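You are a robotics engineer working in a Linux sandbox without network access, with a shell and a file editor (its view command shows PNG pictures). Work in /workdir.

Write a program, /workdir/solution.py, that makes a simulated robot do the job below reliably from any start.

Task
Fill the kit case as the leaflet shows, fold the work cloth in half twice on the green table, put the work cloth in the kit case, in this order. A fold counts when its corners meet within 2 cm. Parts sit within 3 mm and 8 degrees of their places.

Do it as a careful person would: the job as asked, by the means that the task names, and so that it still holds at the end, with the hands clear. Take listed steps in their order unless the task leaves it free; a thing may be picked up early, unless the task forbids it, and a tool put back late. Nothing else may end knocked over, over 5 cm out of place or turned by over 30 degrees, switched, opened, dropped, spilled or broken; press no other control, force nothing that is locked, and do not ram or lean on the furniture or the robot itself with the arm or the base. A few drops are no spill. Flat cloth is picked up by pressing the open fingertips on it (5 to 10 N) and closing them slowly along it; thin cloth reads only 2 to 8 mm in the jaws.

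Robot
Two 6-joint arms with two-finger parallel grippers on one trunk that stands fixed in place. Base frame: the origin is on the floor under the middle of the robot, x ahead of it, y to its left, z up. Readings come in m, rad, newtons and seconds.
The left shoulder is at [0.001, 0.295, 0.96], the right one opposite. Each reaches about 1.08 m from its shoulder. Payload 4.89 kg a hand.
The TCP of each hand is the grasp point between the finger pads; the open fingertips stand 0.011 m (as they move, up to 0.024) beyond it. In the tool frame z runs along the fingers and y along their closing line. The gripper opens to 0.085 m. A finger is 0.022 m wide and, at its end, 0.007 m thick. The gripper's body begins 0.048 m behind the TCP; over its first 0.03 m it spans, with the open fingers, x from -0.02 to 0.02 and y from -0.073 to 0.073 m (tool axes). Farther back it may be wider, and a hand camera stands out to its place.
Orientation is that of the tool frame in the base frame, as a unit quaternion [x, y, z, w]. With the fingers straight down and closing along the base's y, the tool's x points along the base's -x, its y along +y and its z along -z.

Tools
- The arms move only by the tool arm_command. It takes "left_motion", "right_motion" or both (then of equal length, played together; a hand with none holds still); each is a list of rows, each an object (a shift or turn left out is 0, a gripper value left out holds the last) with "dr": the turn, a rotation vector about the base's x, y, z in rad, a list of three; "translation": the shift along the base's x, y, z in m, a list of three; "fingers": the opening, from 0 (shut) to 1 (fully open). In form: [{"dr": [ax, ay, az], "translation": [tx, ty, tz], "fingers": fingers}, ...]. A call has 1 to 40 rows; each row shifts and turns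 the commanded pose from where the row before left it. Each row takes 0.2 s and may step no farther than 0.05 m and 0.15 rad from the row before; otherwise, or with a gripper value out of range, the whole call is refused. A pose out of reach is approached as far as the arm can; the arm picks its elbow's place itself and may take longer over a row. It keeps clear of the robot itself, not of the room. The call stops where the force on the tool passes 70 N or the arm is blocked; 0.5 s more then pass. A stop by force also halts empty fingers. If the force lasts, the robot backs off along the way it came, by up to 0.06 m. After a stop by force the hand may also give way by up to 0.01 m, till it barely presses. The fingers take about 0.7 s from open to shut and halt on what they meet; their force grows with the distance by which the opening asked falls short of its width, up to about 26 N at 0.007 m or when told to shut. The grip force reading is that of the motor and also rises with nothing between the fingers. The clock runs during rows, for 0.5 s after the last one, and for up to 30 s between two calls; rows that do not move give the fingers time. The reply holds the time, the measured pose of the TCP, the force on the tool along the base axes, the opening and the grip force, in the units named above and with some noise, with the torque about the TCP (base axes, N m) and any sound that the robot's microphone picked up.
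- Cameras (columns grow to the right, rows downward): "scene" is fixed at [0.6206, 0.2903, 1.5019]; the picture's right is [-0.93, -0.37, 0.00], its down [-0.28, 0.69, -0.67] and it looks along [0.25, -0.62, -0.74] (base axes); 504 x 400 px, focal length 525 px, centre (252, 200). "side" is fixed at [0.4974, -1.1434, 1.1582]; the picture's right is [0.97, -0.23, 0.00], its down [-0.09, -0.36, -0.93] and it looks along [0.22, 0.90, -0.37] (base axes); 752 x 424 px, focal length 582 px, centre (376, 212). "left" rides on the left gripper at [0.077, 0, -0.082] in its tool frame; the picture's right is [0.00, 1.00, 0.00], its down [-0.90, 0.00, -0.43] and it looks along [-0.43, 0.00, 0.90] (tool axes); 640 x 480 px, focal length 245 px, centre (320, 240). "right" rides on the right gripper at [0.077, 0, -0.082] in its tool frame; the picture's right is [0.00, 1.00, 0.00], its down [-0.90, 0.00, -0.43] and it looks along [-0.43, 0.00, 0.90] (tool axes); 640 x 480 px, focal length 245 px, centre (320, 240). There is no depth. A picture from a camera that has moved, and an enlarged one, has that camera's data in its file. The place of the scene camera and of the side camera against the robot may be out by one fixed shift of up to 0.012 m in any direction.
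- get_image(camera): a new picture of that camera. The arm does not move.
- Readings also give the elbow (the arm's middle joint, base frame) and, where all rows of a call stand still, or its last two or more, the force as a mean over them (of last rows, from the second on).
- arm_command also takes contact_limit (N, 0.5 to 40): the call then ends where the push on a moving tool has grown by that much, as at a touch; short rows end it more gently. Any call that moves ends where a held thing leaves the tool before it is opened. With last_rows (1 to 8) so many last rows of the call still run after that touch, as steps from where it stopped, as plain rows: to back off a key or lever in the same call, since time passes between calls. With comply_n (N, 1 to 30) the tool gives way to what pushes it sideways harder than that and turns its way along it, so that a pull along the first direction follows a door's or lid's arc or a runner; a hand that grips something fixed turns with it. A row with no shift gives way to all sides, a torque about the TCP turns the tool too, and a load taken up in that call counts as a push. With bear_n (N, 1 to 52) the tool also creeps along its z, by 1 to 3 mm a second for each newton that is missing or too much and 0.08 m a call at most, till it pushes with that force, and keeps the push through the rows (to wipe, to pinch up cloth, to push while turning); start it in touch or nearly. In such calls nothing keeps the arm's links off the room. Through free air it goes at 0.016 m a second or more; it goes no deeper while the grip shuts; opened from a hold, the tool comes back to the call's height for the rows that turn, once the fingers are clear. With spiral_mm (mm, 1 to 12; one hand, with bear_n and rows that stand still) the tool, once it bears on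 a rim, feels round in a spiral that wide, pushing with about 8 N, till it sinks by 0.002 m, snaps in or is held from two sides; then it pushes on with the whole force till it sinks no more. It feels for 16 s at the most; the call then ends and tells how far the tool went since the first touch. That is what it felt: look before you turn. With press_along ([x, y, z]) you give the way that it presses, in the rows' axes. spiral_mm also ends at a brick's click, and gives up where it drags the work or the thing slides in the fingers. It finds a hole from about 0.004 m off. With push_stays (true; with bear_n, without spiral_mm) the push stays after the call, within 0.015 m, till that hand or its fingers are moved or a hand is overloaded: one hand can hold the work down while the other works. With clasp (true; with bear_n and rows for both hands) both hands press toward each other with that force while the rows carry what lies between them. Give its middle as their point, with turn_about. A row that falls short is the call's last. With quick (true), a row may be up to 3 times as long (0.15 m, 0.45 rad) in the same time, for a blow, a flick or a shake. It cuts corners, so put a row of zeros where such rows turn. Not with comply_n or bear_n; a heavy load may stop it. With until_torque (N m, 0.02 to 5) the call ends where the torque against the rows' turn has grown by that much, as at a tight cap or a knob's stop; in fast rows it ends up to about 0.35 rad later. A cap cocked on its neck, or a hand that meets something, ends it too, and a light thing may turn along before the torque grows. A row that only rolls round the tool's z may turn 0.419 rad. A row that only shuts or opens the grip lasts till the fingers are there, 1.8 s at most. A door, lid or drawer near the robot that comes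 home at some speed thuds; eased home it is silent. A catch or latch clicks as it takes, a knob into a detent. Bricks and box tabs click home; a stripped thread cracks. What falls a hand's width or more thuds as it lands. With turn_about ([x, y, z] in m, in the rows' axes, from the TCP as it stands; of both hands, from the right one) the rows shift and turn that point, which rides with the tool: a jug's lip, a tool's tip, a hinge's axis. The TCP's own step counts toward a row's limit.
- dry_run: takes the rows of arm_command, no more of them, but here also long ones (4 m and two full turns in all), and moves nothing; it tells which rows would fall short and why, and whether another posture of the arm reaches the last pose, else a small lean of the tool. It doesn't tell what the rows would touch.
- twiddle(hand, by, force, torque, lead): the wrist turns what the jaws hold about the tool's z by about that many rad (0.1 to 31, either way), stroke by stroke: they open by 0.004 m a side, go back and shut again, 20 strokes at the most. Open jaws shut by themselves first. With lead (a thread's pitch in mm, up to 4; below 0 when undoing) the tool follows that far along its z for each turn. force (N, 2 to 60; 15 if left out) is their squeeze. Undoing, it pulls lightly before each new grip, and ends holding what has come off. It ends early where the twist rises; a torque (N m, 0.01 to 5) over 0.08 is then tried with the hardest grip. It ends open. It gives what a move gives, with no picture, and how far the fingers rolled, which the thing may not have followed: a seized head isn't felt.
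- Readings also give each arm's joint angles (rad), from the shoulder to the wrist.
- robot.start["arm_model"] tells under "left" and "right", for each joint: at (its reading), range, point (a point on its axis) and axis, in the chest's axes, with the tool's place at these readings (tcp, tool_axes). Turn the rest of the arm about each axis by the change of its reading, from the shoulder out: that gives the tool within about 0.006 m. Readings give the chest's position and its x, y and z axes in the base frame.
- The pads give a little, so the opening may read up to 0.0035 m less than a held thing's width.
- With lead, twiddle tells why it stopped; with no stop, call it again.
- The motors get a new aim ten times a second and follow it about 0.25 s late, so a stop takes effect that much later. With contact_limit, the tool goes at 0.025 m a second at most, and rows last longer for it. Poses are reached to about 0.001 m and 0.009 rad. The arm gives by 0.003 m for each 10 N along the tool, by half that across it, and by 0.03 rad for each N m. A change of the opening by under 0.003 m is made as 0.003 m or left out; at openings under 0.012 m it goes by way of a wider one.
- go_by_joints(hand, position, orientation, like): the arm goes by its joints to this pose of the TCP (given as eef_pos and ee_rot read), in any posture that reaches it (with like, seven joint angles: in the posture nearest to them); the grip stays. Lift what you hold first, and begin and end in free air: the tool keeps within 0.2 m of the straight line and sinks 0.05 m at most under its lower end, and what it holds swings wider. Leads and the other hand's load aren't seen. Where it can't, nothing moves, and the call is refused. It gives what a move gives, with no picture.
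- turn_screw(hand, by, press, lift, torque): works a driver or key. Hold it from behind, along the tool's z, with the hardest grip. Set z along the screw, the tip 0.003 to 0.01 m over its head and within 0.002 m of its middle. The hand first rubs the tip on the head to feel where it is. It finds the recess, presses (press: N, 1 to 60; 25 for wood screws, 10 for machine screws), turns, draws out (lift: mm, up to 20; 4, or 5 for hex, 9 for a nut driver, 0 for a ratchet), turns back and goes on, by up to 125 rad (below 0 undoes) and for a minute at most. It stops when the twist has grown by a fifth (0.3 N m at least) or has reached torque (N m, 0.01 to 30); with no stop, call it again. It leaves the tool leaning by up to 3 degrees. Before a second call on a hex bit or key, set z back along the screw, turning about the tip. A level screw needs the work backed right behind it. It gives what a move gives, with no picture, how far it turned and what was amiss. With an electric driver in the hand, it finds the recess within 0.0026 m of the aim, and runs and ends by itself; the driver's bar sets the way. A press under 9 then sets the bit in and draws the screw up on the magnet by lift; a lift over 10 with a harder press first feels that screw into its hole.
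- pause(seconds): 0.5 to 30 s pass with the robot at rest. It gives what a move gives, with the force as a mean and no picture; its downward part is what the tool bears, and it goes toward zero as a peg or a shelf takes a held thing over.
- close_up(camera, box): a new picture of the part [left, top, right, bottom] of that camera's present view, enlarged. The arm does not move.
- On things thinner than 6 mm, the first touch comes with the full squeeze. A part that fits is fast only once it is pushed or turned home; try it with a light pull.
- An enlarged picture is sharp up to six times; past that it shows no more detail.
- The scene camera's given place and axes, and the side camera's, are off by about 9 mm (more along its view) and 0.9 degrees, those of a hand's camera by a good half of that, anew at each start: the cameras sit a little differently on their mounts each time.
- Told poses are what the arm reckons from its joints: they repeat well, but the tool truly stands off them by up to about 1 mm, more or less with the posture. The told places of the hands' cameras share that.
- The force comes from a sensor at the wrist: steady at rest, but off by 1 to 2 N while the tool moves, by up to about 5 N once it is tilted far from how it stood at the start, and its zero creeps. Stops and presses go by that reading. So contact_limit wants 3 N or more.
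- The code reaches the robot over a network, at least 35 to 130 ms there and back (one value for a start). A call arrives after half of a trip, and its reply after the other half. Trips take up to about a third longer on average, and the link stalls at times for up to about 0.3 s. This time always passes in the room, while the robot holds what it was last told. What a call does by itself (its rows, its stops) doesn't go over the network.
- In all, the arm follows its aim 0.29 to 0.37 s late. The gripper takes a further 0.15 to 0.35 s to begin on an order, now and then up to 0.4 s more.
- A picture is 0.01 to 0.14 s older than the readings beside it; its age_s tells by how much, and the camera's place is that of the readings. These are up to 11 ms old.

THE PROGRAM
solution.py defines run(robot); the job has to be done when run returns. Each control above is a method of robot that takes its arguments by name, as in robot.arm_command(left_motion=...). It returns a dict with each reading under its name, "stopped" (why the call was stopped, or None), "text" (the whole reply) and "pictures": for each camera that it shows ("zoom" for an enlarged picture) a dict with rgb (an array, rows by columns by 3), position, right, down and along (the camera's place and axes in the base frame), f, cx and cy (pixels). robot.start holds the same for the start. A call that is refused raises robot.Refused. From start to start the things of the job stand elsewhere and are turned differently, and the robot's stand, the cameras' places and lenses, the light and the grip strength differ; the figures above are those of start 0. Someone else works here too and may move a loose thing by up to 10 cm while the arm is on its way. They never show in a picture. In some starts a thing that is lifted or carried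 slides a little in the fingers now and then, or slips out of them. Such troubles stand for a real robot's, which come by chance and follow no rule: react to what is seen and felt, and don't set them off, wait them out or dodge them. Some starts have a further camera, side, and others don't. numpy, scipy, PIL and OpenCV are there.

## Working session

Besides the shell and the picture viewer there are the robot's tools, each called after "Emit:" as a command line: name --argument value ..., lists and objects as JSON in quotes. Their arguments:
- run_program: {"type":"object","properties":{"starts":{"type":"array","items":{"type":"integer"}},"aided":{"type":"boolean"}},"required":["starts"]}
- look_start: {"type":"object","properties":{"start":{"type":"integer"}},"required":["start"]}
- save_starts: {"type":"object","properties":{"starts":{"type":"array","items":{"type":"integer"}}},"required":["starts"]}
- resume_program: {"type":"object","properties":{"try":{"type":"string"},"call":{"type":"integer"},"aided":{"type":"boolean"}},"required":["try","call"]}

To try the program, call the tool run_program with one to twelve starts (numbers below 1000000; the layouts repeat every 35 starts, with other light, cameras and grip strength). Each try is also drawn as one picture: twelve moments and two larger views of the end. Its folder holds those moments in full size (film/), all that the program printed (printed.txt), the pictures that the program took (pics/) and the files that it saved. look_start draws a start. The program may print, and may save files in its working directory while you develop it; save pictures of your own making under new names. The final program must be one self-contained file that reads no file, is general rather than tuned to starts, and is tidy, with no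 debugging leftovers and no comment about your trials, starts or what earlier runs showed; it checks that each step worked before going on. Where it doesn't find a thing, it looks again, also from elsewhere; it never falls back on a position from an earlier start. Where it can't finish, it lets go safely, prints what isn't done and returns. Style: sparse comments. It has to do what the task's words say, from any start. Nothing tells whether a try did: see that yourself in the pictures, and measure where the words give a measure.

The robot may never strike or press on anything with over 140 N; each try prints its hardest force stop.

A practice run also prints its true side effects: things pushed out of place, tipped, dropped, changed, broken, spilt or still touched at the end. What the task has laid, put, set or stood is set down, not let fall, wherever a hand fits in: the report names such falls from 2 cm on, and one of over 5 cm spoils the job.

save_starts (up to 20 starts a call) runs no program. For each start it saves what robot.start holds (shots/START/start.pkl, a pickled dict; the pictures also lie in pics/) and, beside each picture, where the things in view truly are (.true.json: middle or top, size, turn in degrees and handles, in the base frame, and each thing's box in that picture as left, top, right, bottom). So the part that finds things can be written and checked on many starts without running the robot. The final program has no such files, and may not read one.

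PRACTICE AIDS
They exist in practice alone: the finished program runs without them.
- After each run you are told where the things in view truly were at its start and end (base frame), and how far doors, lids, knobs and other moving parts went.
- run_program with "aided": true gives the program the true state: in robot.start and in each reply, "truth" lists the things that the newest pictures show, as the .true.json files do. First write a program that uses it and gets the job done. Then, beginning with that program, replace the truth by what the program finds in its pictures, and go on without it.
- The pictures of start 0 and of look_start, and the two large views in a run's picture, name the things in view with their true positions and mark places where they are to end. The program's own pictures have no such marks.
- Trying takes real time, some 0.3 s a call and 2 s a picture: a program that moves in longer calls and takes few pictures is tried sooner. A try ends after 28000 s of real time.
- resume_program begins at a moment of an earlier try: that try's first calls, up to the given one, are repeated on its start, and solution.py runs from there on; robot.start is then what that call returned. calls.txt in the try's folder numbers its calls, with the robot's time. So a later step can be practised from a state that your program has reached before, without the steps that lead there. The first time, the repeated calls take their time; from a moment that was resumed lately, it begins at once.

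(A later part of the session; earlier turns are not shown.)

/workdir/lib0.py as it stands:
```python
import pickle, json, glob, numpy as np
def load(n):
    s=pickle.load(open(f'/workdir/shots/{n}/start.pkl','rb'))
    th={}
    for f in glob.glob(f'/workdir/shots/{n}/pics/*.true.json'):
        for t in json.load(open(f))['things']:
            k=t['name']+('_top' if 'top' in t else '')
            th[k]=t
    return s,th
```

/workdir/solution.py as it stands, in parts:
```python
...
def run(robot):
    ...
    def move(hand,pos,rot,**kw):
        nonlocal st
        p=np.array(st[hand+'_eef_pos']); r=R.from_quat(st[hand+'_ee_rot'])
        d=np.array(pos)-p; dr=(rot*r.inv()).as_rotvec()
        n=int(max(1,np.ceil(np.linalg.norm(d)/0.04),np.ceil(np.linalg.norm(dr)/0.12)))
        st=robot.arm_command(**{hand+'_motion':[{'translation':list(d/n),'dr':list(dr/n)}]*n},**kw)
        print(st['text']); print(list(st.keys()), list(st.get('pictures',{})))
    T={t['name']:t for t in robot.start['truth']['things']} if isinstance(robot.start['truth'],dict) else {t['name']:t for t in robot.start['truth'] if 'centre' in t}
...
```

View /workdir/v/leaf.png

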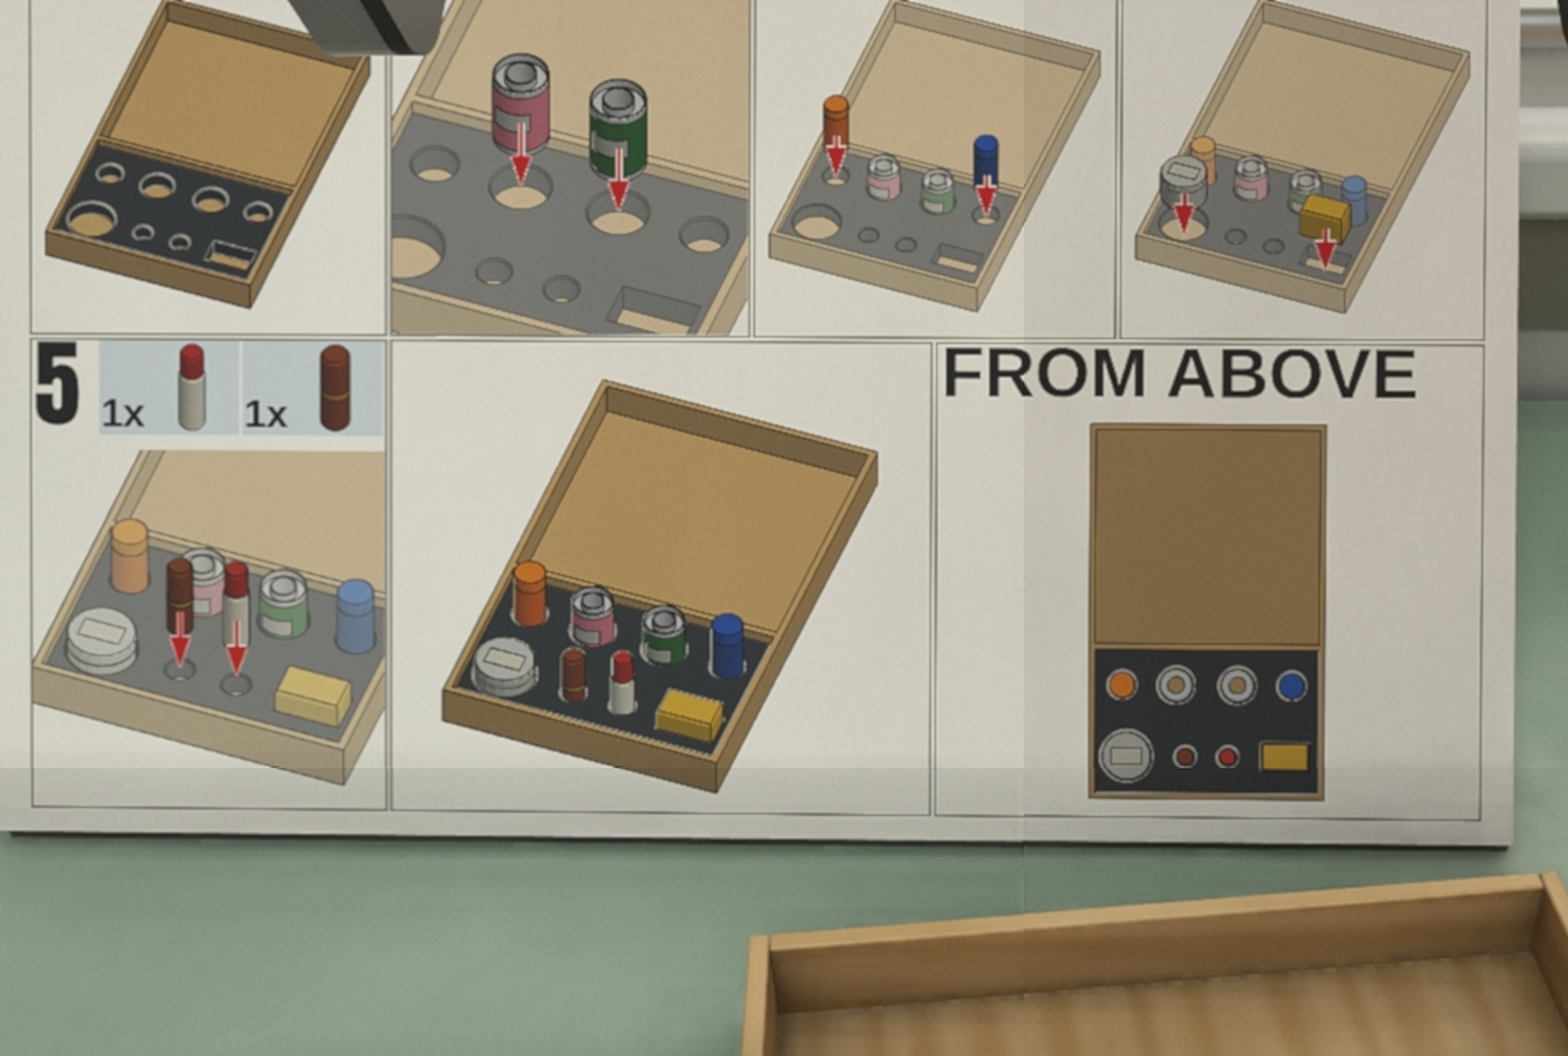

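```bash
cd /workdir; cat > rect.py <<'E'
from lib0 import *
import cv2
from PIL import Image
def proj(p,X):
    d=np.asarray(X)-p['position']; z=d@p['along']
    return np.stack([p['cx']+p['f']*(d@p['right'])/z,p['cy']+p['f']*(d@p['down'])/z],-1)
tiles=[]
for n in range(35):
    s,th=load(n)
    tx,ty=th['green table_top']['top'][:2]
    best=None
    for c in ('scene','side'):
        p=s['pictures'][c]
        u,v=np.meshgrid(np.linspace(0.25,-0.25,400),np.linspace(0.33,0,264))
        a=np.radians(57)
        X=np.stack([tx+0.1+v*np.cos(a),ty-0.035+u,0.74+v*np.sin(a)],-1)
        uv=proj(p,X).astype(np.float32)
        im=cv2.remap(p['rgb'],uv[...,0],uv[...,1],cv2.INTER_CUBIC)
        sc=cv2.contourArea(uv[[0,0,-1,-1],[0,-1,-1,0]])*(im.sum(-1)>0).mean()**2
        if best is None or sc>best[0]: best=(sc,im)
    im=best[1].copy(); cv2.putText(im,str(n),(5,25),0,0.8,(255,0,0),2); tiles.append(im)
Image.fromarray(np.vstack([np.hstack(tiles[i*5:i*5+5]) for i in range(7)])).save('v/leafs.png')
E
python3 rect.py
cat > base.py <<'E'
import numpy as np, pickle, time
from scipy.spatial.transform import Rotation as R
DOWN=R.from_quat([0,1,0,0])
def tool(yaw=0,tilt=0):
    return R.from_rotvec([0,0,yaw])*R.from_rotvec([0,-tilt,0])*DOWN
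class Bot:
    def __init__(s,robot):
        s.r=robot; s.st=robot.start; s.log=[]
    def pose(s,hand='right'):
        return np.array(s.st[hand+'_eef_pos']),R.from_quat(s.st[hand+'_ee_rot'])
    def show(s,tag,hand='right'):
        st=s.st
        print(tag,'t',st['time_s'],st[hand+'_eef_pos'],st[hand+'_ee_rot'],'F',st[hand+'_contact_force'],'w',st[hand+'_width'],st[hand+'_finger_force'],st['stopped'] or '')
    def rows(s,rows,hand='right',tag='',**kw):
        for i in range(0,len(rows),40):
            s.st=s.r.arm_command(**{hand+'_motion':rows[i:i+40]},**kw)
            s.show(tag,hand)
            if s.st['stopped']: break
    def path(s,pts,hand='right',step=0.04,fingers=None,tag='',still=0,**kw):
        p,r=s.pose(hand); rows=[]
        for q,rot in pts:
            d=np.array(q)-p; dr=(rot*r.inv()).as_rotvec()
            n=int(max(1,np.ceil(np.linalg.norm(d)/step),np.ceil(np.linalg.norm(dr)/0.13)))
            rows+=[{'translation':(d/n).tolist(),'dr':(dr/n).tolist()} for _ in range(n)]
            p,r=np.array(q),rot
        if fingers is not None: rows[0]['fingers']=fingers
        rows+=[{'translation':[0,0,0]}]*still
        s.rows(rows,hand,tag,**kw)
    def move(s,p,rot,**kw): s.path([(p,rot)],**kw)
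    def pic(s,cam,box=None):
        r=s.r.get_image(camera=cam) if box is None else s.r.close_up(camera=cam,box=[int(b) for b in box])
        s.log.append(r); s.last=r
        return r['pictures'][cam if box is None else 'zoom']
    def look(s,cam,X,half):
        p=s.cams[cam] if cam in getattr(s,'cams',{}) else s.pic(cam)
        if cam in('side','scene'): s.__dict__.setdefault('cams',{})[cam]=p
        d=np.asarray(X)-p['position']; z=d@p['along']; u=p['cx']+p['f']*(d@p['right'])/z; v=p['cy']+p['f']*(d@p['down'])/z
        H,W=p['rgb'].shape[:2]; w=min(half*p['f']/z,W/2); h=w*H/W
        u=np.clip(u,w,W-w); v=np.clip(v,h,H-h)
        return s.pic(cam,[u-w,v-h,u+w,v+h])
def truth(r):
    t=r['truth']; t=t['things'] if isinstance(t,dict) else t
    return {x['name']+('_top' if 'top' in x else ''):x for x in t}
E
cat > e1.py <<'E'
def run(robot):
    b=Bot(robot); T=truth(robot.start); b.cams={k:robot.start['pictures'][k] for k in('side','scene')}
    C=np.array(T['work cloth']['own_corners']); c=C.mean(0)
    # far edge to near edge
    o=np.argsort(C[:,0]); near=C[o[:2]].mean(0); far=C[o[2:]].mean(0)
    u=(near-far); L=np.linalg.norm(u); u/=L
    yaw=np.arctan2(-u[1],-u[0])
    rot=tool(yaw)
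    b.move([0.5,0.3,1.05],DOWN,hand='left')
    g=far+u*0.02
    b.move([g[0],g[1],0.80],rot,fingers=0.45,tag='above')
    b.pic('right')
    b.move([g[0],g[1],0.74],rot,contact_limit=4,tag='touch')
    print(b.st['text'])
    b.look('side',g,0.15)
    b.rows([{'fingers':0.45}]*3+[{'fingers':float(f)} for f in np.linspace(0.45,0,12)]+[{'fingers':0}]*3,bear_n=7,tag='pinch')
    print(b.st['text'])
    b.look('side',g,0.15); b.pic('right')
    z0=b.pose()[0][2]
    e=near-u*0.02; m=(g+e)/2; r=np.linalg.norm(e-g)/2
    def pt(a): 
        q=m-u*r*np.cos(a); return np.array([q[0],q[1],z0+0.008*a/np.pi+0.8*r*np.sin(a)])
    for k in range(4):
        b.path([(pt(a),rot) for a in np.linspace(k*np.pi/4,(k+1)*np.pi/4,5)[1:]],tag='arc')
        b.look('side',c,0.22); print(truth(b.last)['work cloth'])
    b.rows([{'fingers':float(f)} for f in np.linspace(0,0.4,4)],tag='open')
    b.move(b.pose()[0]+[0,0,0.12],rot)
    b.look('side',c,0.22); b.pic('right'); print(truth(b.last)['work cloth'])
E
cat base.py e1.py > solution.py
```

```text
(no output)
```

Emit:
run_program --starts '[3]' --aided true

```text
start 3: the program ran to its end; ended at 22 s after 20 calls; force stops 0; side effects: none; picture: runs/004_start3/film.png
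truly, at the start (base frame, m): kit case middle [0.789, -0.151, 0.755], turned -95.0 degrees; amber bead tube middle [0.804, 0.019, 0.772], turned -90.0 degrees; rose kit spool middle [0.74, 0.019, 0.766], turned -90.0 degrees; mint kit spool middle [0.804, 0.085, 0.766], turned -90.0 degrees; blue bead tube middle [0.74, 0.085, 0.772], turned -90.0 degrees; clasp tin middle [0.668, 0.021, 0.759], turned -90.0 degrees; needle case middle [0.862, 0.019, 0.77], turned -90.0 degrees; glue stick middle [0.862, 0.085, 0.775], turned -90.0 degrees; wax block middle [0.668, 0.088, 0.76], turned 0.0 degrees; work cloth middle [0.748, -0.417, 0.741], its own corners [[0.607, -0.289, 0.741], [0.619, -0.549, 0.741], [0.881, -0.54, 0.741], [0.869, -0.28, 0.741]], 100% lying open; green table top [0.9, 0.005, 0.74], turned -90.0 degrees; kit case top [0.853, -0.157, 0.746], turned -95.0 degrees; goods tray middle [0.758, 0.052, 0.746], turned -90.0 degrees; calculator middle [0.45, -0.73, 0.81], turned 174.0 degrees; rubber stamp middle [0.48, -0.85, 0.839], turned -172.0 degrees; teal t-shirt middle [0.758, 0.367, 0.762], its own corners (two of the hem, then the upper outer ends) [[0.706, 0.36, 0.745], [0.725, 0.368, 0.742], [0.795, 0.309, 0.741], [0.673, 0.445, 0.741]], the middle of its top edge [0.805, 0.411, 0.742], 23% lying open
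truly, at the end (base frame, m): kit case middle [0.789, -0.151, 0.755], turned -95.0 degrees; amber bead tube middle [0.804, 0.019, 0.772], turned -90.0 degrees; rose kit spool middle [0.74, 0.019, 0.766], turned -90.0 degrees; mint kit spool middle [0.804, 0.085, 0.766], turned -90.0 degrees; blue bead tube middle [0.74, 0.085, 0.772], turned -90.0 degrees; clasp tin middle [0.668, 0.021, 0.759], turned -90.0 degrees; needle case middle [0.862, 0.019, 0.77], turned -90.0 degrees; glue stick middle [0.862, 0.085, 0.775], turned -90.0 degrees; wax block middle [0.668, 0.088, 0.76], turned 0.0 degrees; work cloth middle [0.665, -0.419, 0.746], its own corners [[0.609, -0.289, 0.741], [0.628, -0.549, 0.741], [0.719, -0.435, 0.759], [0.727, -0.402, 0.75]], 39% lying open; green table top [0.9, 0.005, 0.74], turned -90.0 degrees; kit case top [0.853, -0.157, 0.746], turned -95.0 degrees; calculator middle [0.45, -0.73, 0.81], turned 174.0 degrees; teal t-shirt middle [0.758, 0.367, 0.762], its own corners (two of the hem, then the upper outer ends) [[0.706, 0.36, 0.745], [0.725, 0.368, 0.742], [0.795, 0.309, 0.741], [0.673, 0.445, 0.741]], the middle of its top edge [0.805, 0.411, 0.742], 23% lying open
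ent: [0.01, 0.02, 0.0]
right_width: 0.0019
right_finger_force: 31.7
right_joint angles: [-0.157, 0.949, 0.0, 1.161, 2.121, 1.571, -0.192]
right_elbow: [0.4029, -0.4669, 1.207]
right joints allow a turn about the tool's z of: [3.142, -2.793]
chest position: [-0.0001, 0.0, 0.9601]
chest axes: [[1.0, 0.0, 0.0002], [0.0, 1.0, -0.0001], [-0.0002, 0.0001, 1.0]]
arc t 13.8 [0.8219, -0.4122, 0.8264] [-0.017, 1.0, 0.002, -0.004] F [0.2, -0.3, -0.2] w 0.0019 32.1 
{'name': 'work cloth', 'centre': [0.746, -0.416, 0.753], 'corners': [[0.632, -0.549, 0.741], [0.878, -0.478, 0.741], [0.872, -0.336, 0.741], [0.616, -0.288, 0.741]], 'top_z': 0.816, 'own_corners': [[0.616, -0.288, 0.741], [0.632, -0.549, 0.741], [0.878, -0.478, 0.741], [0.872, -0.336, 0.741]], 'lies_open': 0.85}
arc t 15.3 [0.7437, -0.4142, 0.8581] [-0.017, 1.0, -0.002, 0.0] F [0.3, -0.1, -0.3] w 0.0019 31.9 
{'name': 'work cloth', 'centre': [0.715, -0.416, 0.764], 'corners': [[0.63, -0.549, 0.741], [0.764, -0.529, 0.761], [0.752, -0.3, 0.758], [0.612, -0.288, 0.741]], 'top_z': 0.848, 'own_corners': [[0.612, -0.288, 0.741], [0.63, -0.549, 0.741], [0.784, -0.415, 0.741], [0.797, -0.399, 0.741]], 'lies_open': 0.58}
arc t 16.8 [0.6656, -0.4173, 0.834] [-0.017, 1.0, -0.002, 0.0] F [0.6, 0.2, -0.2] w 0.0019 31.9 
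{'name': 'work cloth', 'centre': [0.675, -0.418, 0.756], 'corners': [[0.63, -0.549, 0.741], [0.719, -0.542, 0.744], [0.703, -0.289, 0.741], [0.61, -0.289, 0.741]], 'top_z': 0.824, 'own_corners': [[0.61, -0.289, 0.741], [0.63, -0.549, 0.741], [0.73, -0.423, 0.741], [0.74, -0.401, 0.741]], 'lies_open': 0.4}
arc t 18.4 [0.6337, -0.4183, 0.776] [-0.017, 1.0, 0.002, 0.001] F [0.8, 0.5, 6.2] w 0.0019 31.9 
{'name': 'work cloth', 'centre': [0.666, -0.419, 0.746], 'corners': [[0.628, -0.549, 0.741], [0.716, -0.543, 0.749], [0.703, -0.289, 0.741], [0.61, -0.289, 0.741]], 'top_z': 0.766, 'own_corners': [[0.61, -0.289, 0.741], [0.628, -0.549, 0.741], [0.719, -0.431, 0.759], [0.727, -0.404, 0.754]], 'lies_open': 0.39}
open t 20.8 [0.633, -0.4181, 0.7733] [-0.017, 1.0, 0.003, 0.002] F [0.1, 0.2, -0.2] w 0.0339 0.0 
 t 22.1 [0.633, -0.4183, 0.8936] [-0.018, 1.0, 0.0, -0.002] F [-0.1, 0.0, -0.8] w 0.0339 0.1 
{'name': 'work cloth', 'centre': [0.665, -0.419, 0.746], 'corners': [[0.628, -0.549, 0.741], [0.716, -0.543, 0.749], [0.702, -0.288, 0.741], [0.609, -0.289, 0.741]], 'top_z': 0.779, 'own_corners': [[0.609, -0.289, 0.741], [0.628, -0.549, 0.741], [0.719, -0.435, 0.759], [0.727, -0.402, 0.75]], 'lies_open': 0.39}
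```

View /workdir/v/leafs.png

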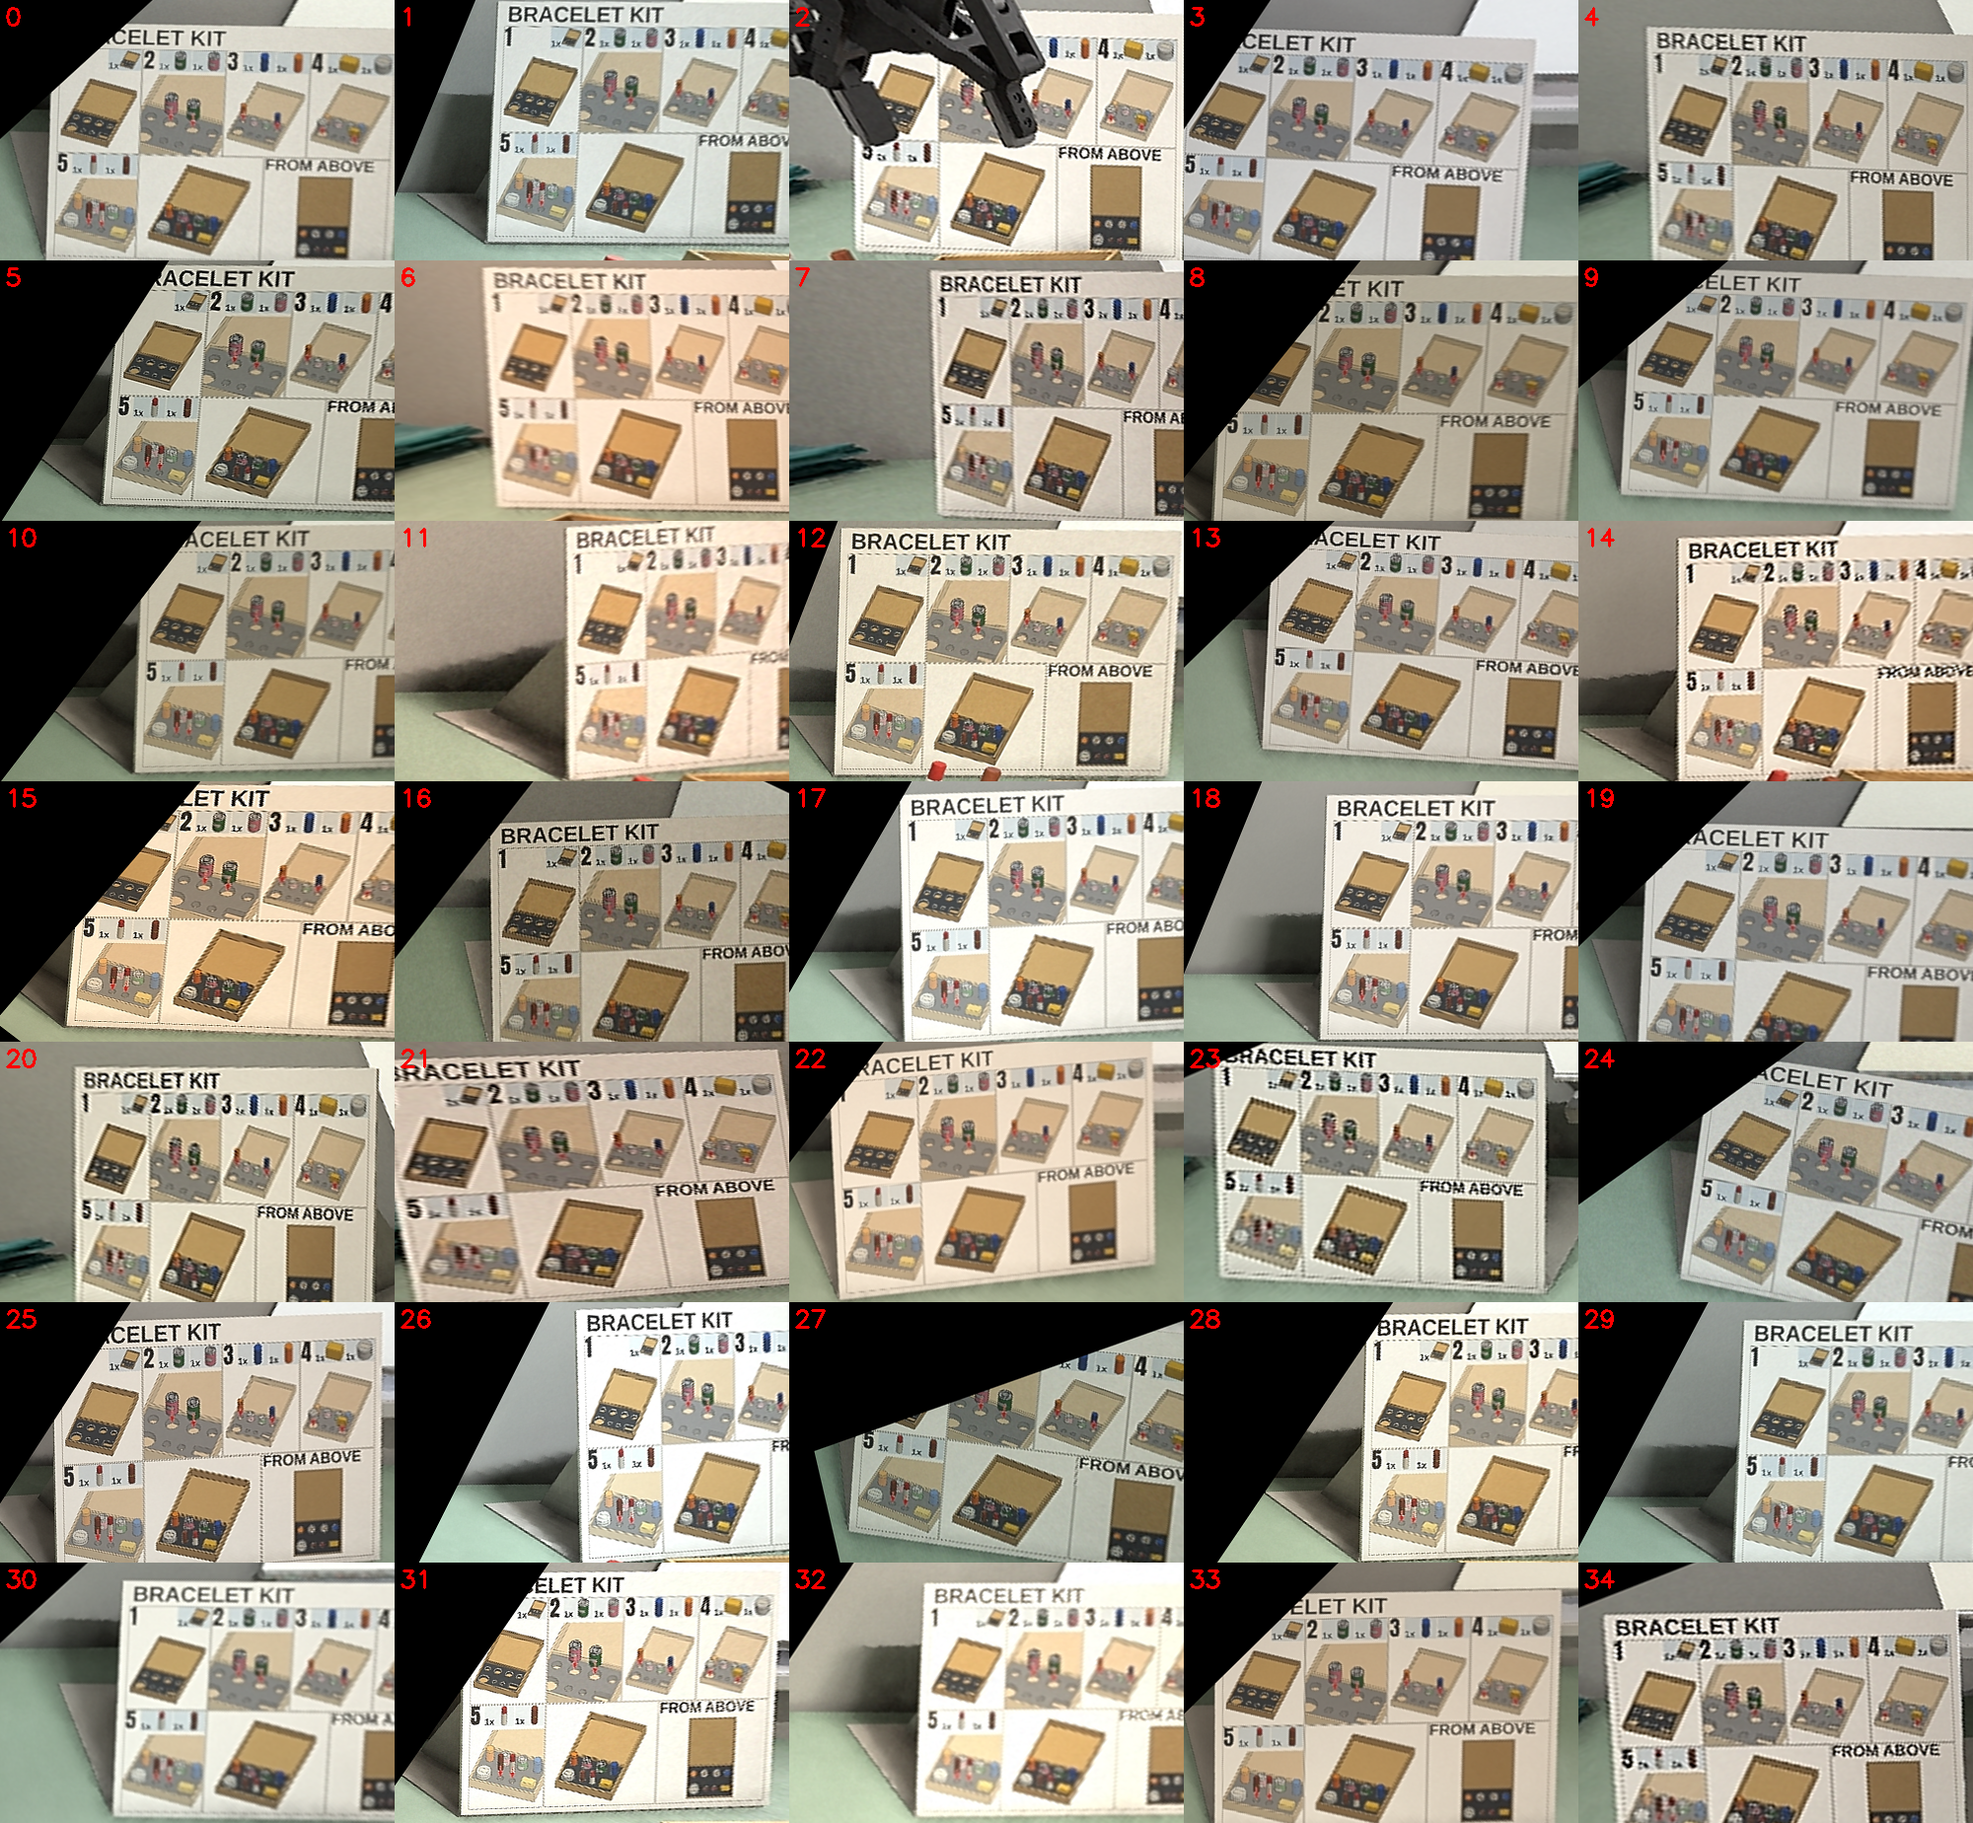

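```bash
cd /workdir; cat > mont.py <<'E'
import sys,glob
from PIL import Image,ImageDraw
def mont(files,out,cols=4,w=480):
    ims=[Image.open(f).convert('RGB') for f in files]
    h=int(w*0.75); rows=(len(ims)+cols-1)//cols
    W=Image.new('RGB',(cols*w,rows*h))
    for i,(f,im) in enumerate(zip(files,ims)):
        s=min(w/im.width,h/im.height); im=im.resize((int(im.width*s),int(im.height*s)),Image.LANCZOS)
        ImageDraw.Draw(im).text((3,3),f.split('/')[-1][:-4],fill='yellow',font_size=16)
        W.paste(im,((i%cols)*w,(i//cols)*h))
    W.save(out)
if __name__=='__main__':
    d=glob.glob(f'runs/{sys.argv[1]}*')[0]
    fs=[f for f in sorted(glob.glob(d+'/pics/*.png')) if '/000_' not in f]
    a=sys.argv[2] if len(sys.argv)>2 else ':'
    fs=eval(f'fs[{a}]') if ':' in a else [fs[int(i)] for i in a.split(',')]
    mont(fs,'v/m.png',int(sys.argv[3]) if len(sys.argv)>3 else 4,int(sys.argv[4]) if len(sys.argv)>4 else 400)
    print(len(fs))
E
python3 mont.py 004; grep -v '^left\|^chest\|joint\|elbow' runs/004*/printed.txt | head -30 | cut -c1-250
```

```text
10
 t 1.9 [0.4997, 0.3004, 1.0502] [0.0, 1.0, -0.002, 0.0] F [0.2, 0.2, 0.0] w 0.0851 0.1 
above t 4.3 [0.8552, -0.4105, 0.7994] [-0.017, 1.0, 0.002, -0.002] F [-0.5, 0.0, -0.2] w 0.0387 0.2 
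touch t 6.8 [0.8553, -0.4104, 0.764] [-0.017, 1.0, -0.002, 0.002] F [0.2, 0.1, 1.3] w 0.0387 0.3 stopped in row 2 (right hand): the force on the tool changed by as much as was asked; the commanded pose now lies on the row's line, as far along as the 
time_s: 6.8
right_eef_pos: [0.8553, -0.4104, 0.764]
right_ee_rot: [-0.017, 1.0, -0.002, 0.002]
right_contact_force: [0.2, 0.1, 1.3]
right_moment: [-0.02, 0.0, 0.0]
right_width: 0.0387
right_finger_force: 0.3
stopped in row 2 (right hand): the force on the tool changed by as much as was asked; the commanded pose now lies on the row's line, as far along as the tool got
pinch t 12.2 [0.8558, -0.4109, 0.7652] [-0.017, 1.0, -0.001, 0.005] F [1.0, -0.7, 7.1] w 0.0019 31.7 
time_s: 12.2
right_eef_pos: [0.8558, -0.4109, 0.7652]
right_ee_rot: [-0.017, 1.0, -0.001, 0.005]
right_contact_force: [1.0, -0.7, 7.1]
right_mean force: [0.01, 0.02, 6.91]
right_moment: [0.01, 0.02, 0.0]
right_width: 0.0019
right_finger_force: 31.7
arc t 13.8 [0.8219, -0.4122, 0.8264] [-0.017, 1.0, 0.002, -0.004] F [0.2, -0.3, -0.2] w 0.0019 32.1 
{'name': 'work cloth', 'centre': [0.746, -0.416, 0.753], 'corners': [[0.632, -0.549, 0.741], [0.878, -0.478, 0.741], [0.872, -0.336, 0.741], [0.616, -0.288, 0.741]], 'top_z': 0.816, 'own_corners': [[0.616, -0.288, 0.741], [0.632, -0.549, 0.741], [0.8
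arc t 15.3 [0.7437, -0.4142, 0.8581] [-0.017, 1.0, -0.002, 0.0] F [0.3, -0.1, -0.3] w 0.0019 31.9 
{'name': 'work cloth', 'centre': [0.715, -0.416, 0.764], 'corners': [[0.63, -0.549, 0.741], [0.764, -0.529, 0.761], [0.752, -0.3, 0.758], [0.612, -0.288, 0.741]], 'top_z': 0.848, 'own_corners': [[0.612, -0.288, 0.741], [0.63, -0.549, 0.741], [0.784, 
arc t 16.8 [0.6656, -0.4173, 0.834] [-0.017, 1.0, -0.002, 0.0] F [0.6, 0.2, -0.2] w 0.0019 31.9 
{'name': 'work cloth', 'centre': [0.675, -0.418, 0.756], 'corners': [[0.63, -0.549, 0.741], [0.719, -0.542, 0.744], [0.703, -0.289, 0.741], [0.61, -0.289, 0.741]], 'top_z': 0.824, 'own_corners': [[0.61, -0.289, 0.741], [0.63, -0.549, 0.741], [0.73, -
arc t 18.4 [0.6337, -0.4183, 0.776] [-0.017, 1.0, 0.002, 0.001] F [0.8, 0.5, 6.2] w 0.0019 31.9 
{'name': 'work cloth', 'centre': [0.666, -0.419, 0.746], 'corners': [[0.628, -0.549, 0.741], [0.716, -0.543, 0.749], [0.703, -0.289, 0.741], [0.61, -0.289, 0.741]], 'top_z': 0.766, 'own_corners': [[0.61, -0.289, 0.741], [0.628, -0.549, 0.741], [0.719
open t 20.8 [0.633, -0.4181, 0.7733] [-0.017, 1.0, 0.003, 0.002] F [0.1, 0.2, -0.2] w 0.0339 0.0 
 t 22.1 [0.633, -0.4183, 0.8936] [-0.018, 1.0, 0.0, -0.002] F [-0.1, 0.0, -0.8] w 0.0339 0.1 
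```

View /workdir/v/m.png

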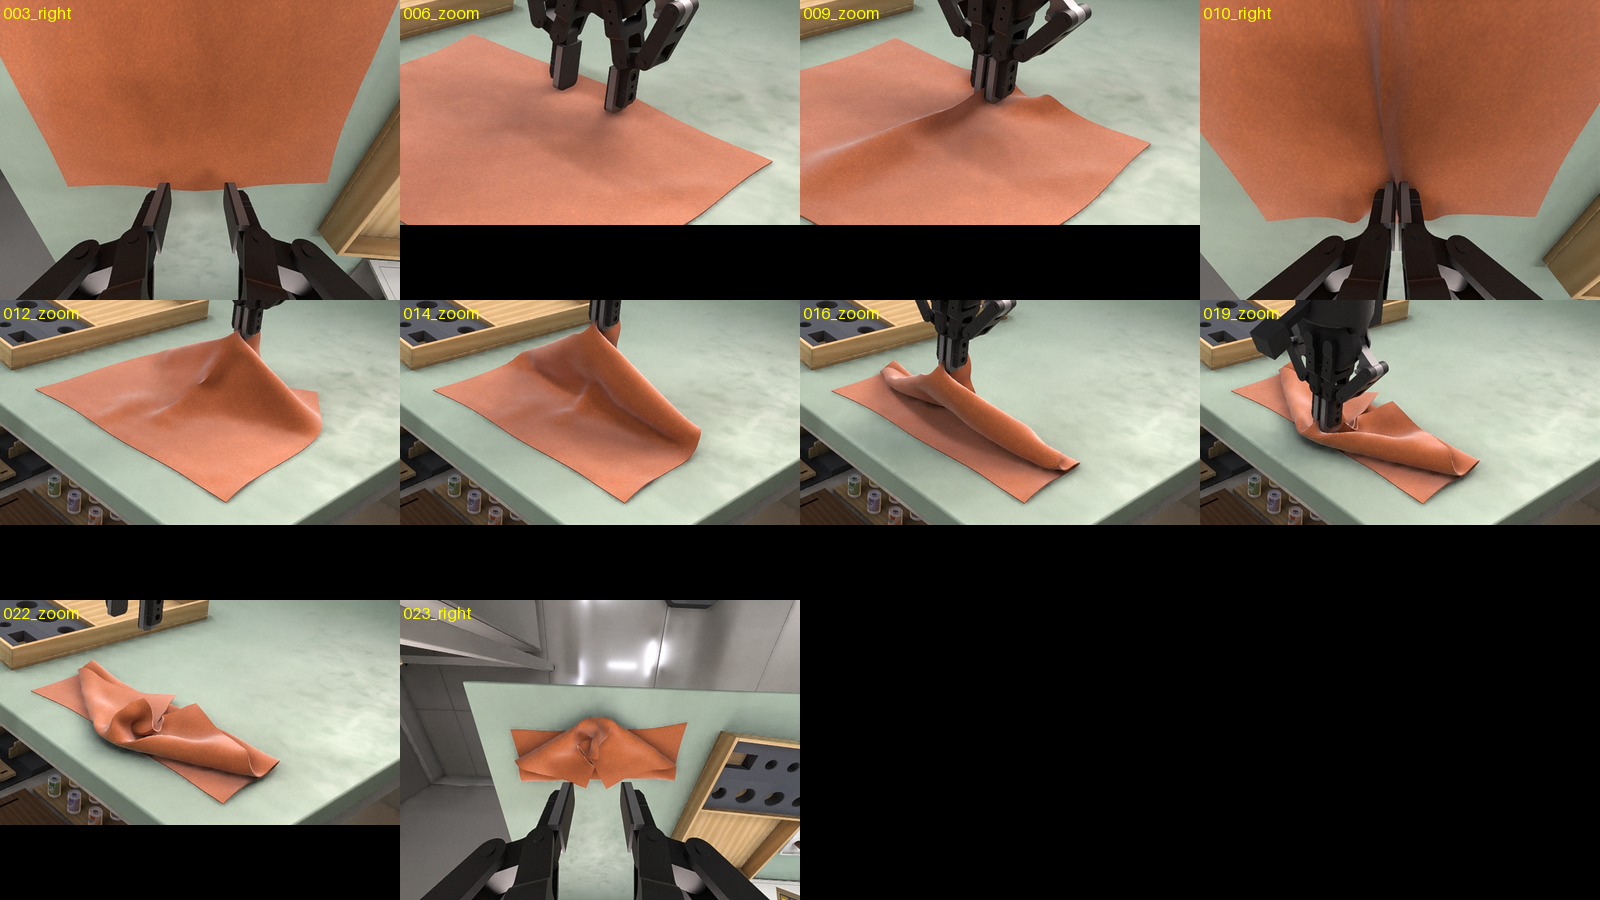

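```bash
cd /workdir; python3 -c "
from lib0 import *
print('IDS=',{tuple(load(n)[0]['left_eef_pos']):n for n in range(40)})" > ids.py
cat > cl.py <<'E'
def unit(v): v=np.asarray(v,float); return v/np.linalg.norm(v)
def wrap(a,p=np.pi): return (a+p/2)%p-p/2
class Cl(Bot):
    def __init__(s,robot):
        super().__init__(robot); s.n=IDS.get(tuple(robot.start['left_eef_pos']),-1)
        s.cams={k:robot.start['pictures'][k] for k in('side','scene') if k in robot.start['pictures']}
        s.C=np.array(truth(robot.start)['work cloth']['own_corners']); s.c0=s.C.mean(0); s.quiet=True
    def show(s,tag,hand='right'):
        if tag or (s.st['stopped'] and 'changed by as' not in s.st['stopped']): super().show(tag,hand)
    def see(s,tag='',cam='side',half=0.22):
        s.look(cam,s.c0,half); t=truth(s.last).get('work cloth')
        if t: s.C=np.array(t['own_corners']); print(tag,np.round((s.C-[s.c0[0],s.c0[1],0.741])*1000).astype(int).tolist(),t['top_z'],t['lies_open'])
        return s.C
    def rot(s,d,tilt=0):
        # closing along d
        yaw=wrap(np.arctan2(d[1],d[0])-np.pi/2)
        return tool(yaw,tilt)
    def tipmove(s,pts,**kw):
        s.path([(np.asarray(p)-r.apply([0,0,0.024]),r) for p,r in pts],**kw)
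    def tip(s):
        p,r=s.pose(); return p+r.apply([0,0,0.024])
    def pinch(s,g,rot,w=0.03,shift=(0,0,0),force=7,n=8):
        f=w/0.085
        s.tipmove([([g[0],g[1],0.80],rot),([g[0],g[1],0.756],rot)],fingers=f)
        s.tipmove([([g[0],g[1],0.73],rot)],contact_limit=3.5)
        s.rows([{'fingers':f}]*2+[{'fingers':float(x),'translation':(np.array(shift)/n).tolist()} for x in np.linspace(f,0,n+1)[1:]]+[{'fingers':0}]*3,bear_n=force,press_along=[0,0,-1])
        print('pinched',s.st['right_width'],np.round(s.tip(),4))
    def release(s,w=0.03,up=0.07,back=(0,0,0)):
        s.rows([{'fingers':float(x)} for x in np.linspace(0,w/0.085,4)[1:]])
        p,r=s.pose(); s.move(p+[0,0,up]+np.array(back),r)
def arc(a,b,h,n=14,side=(0,0,0)):
    a=np.asarray(a,float); b=np.asarray(b,float)
    return [a+(b-a)*(1-np.cos(t))/2+(np.array([0,0,h])+side)*np.sin(t) for t in np.linspace(0,np.pi,n+1)[1:]]
E
cat > e2.py <<'E'
def run(robot):
    b=Cl(robot); n=b.n
    b.move([0.5,0.3,1.05],DOWN,hand='left')
    C=b.C.copy(); c=b.c0
    # own: 0 near-left,1 near-right,2 far-right,3 far-left
    V={3:dict(h=0.10,d='diag'),12:dict(h=0.05,d='diag'),22:dict(h=0.10,d='x'),10:dict(h=0.05,d='x')}[n]
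    u=unit(C[0]-C[3]); v=unit(C[1]-C[0])
    for a,t,sg in ((3,0,1),(2,1,-1)):
        P=b.C[a].copy(); Tg=b.C[t].copy()
        if a==3: inn=unit(u+v)
        else:
            inn=unit((b.C[3]-P)*[1,1,0]/0.26+unit((b.C[1]-P)*[1,1,0]))
        d=inn if V['d']=='diag' or a==2 else u
        g=P+inn*0.022
        rot=b.rot(d)
        b.pinch(g,rot,0.03,shift=d*0.012)
        b.see('pinch')
        e=Tg+unit(-u+sg*v)*0.022; e[2]=0.752
        pts=arc(b.tip(),e,V['h'])
        rot2=rot
        b.tipmove([(p,rot) for p in pts[:7]]); b.see('mid')
        b.tipmove([(p,rot) for p in pts[7:]]); b.see('end')
        b.release(); b.see('rel')
        b.move([c[0]+0.0,c[1],0.93],DOWN,fingers=1); b.pic('right')
E
cat base.py ids.py cl.py e2.py > solution.py
```

```text
(no output)
```

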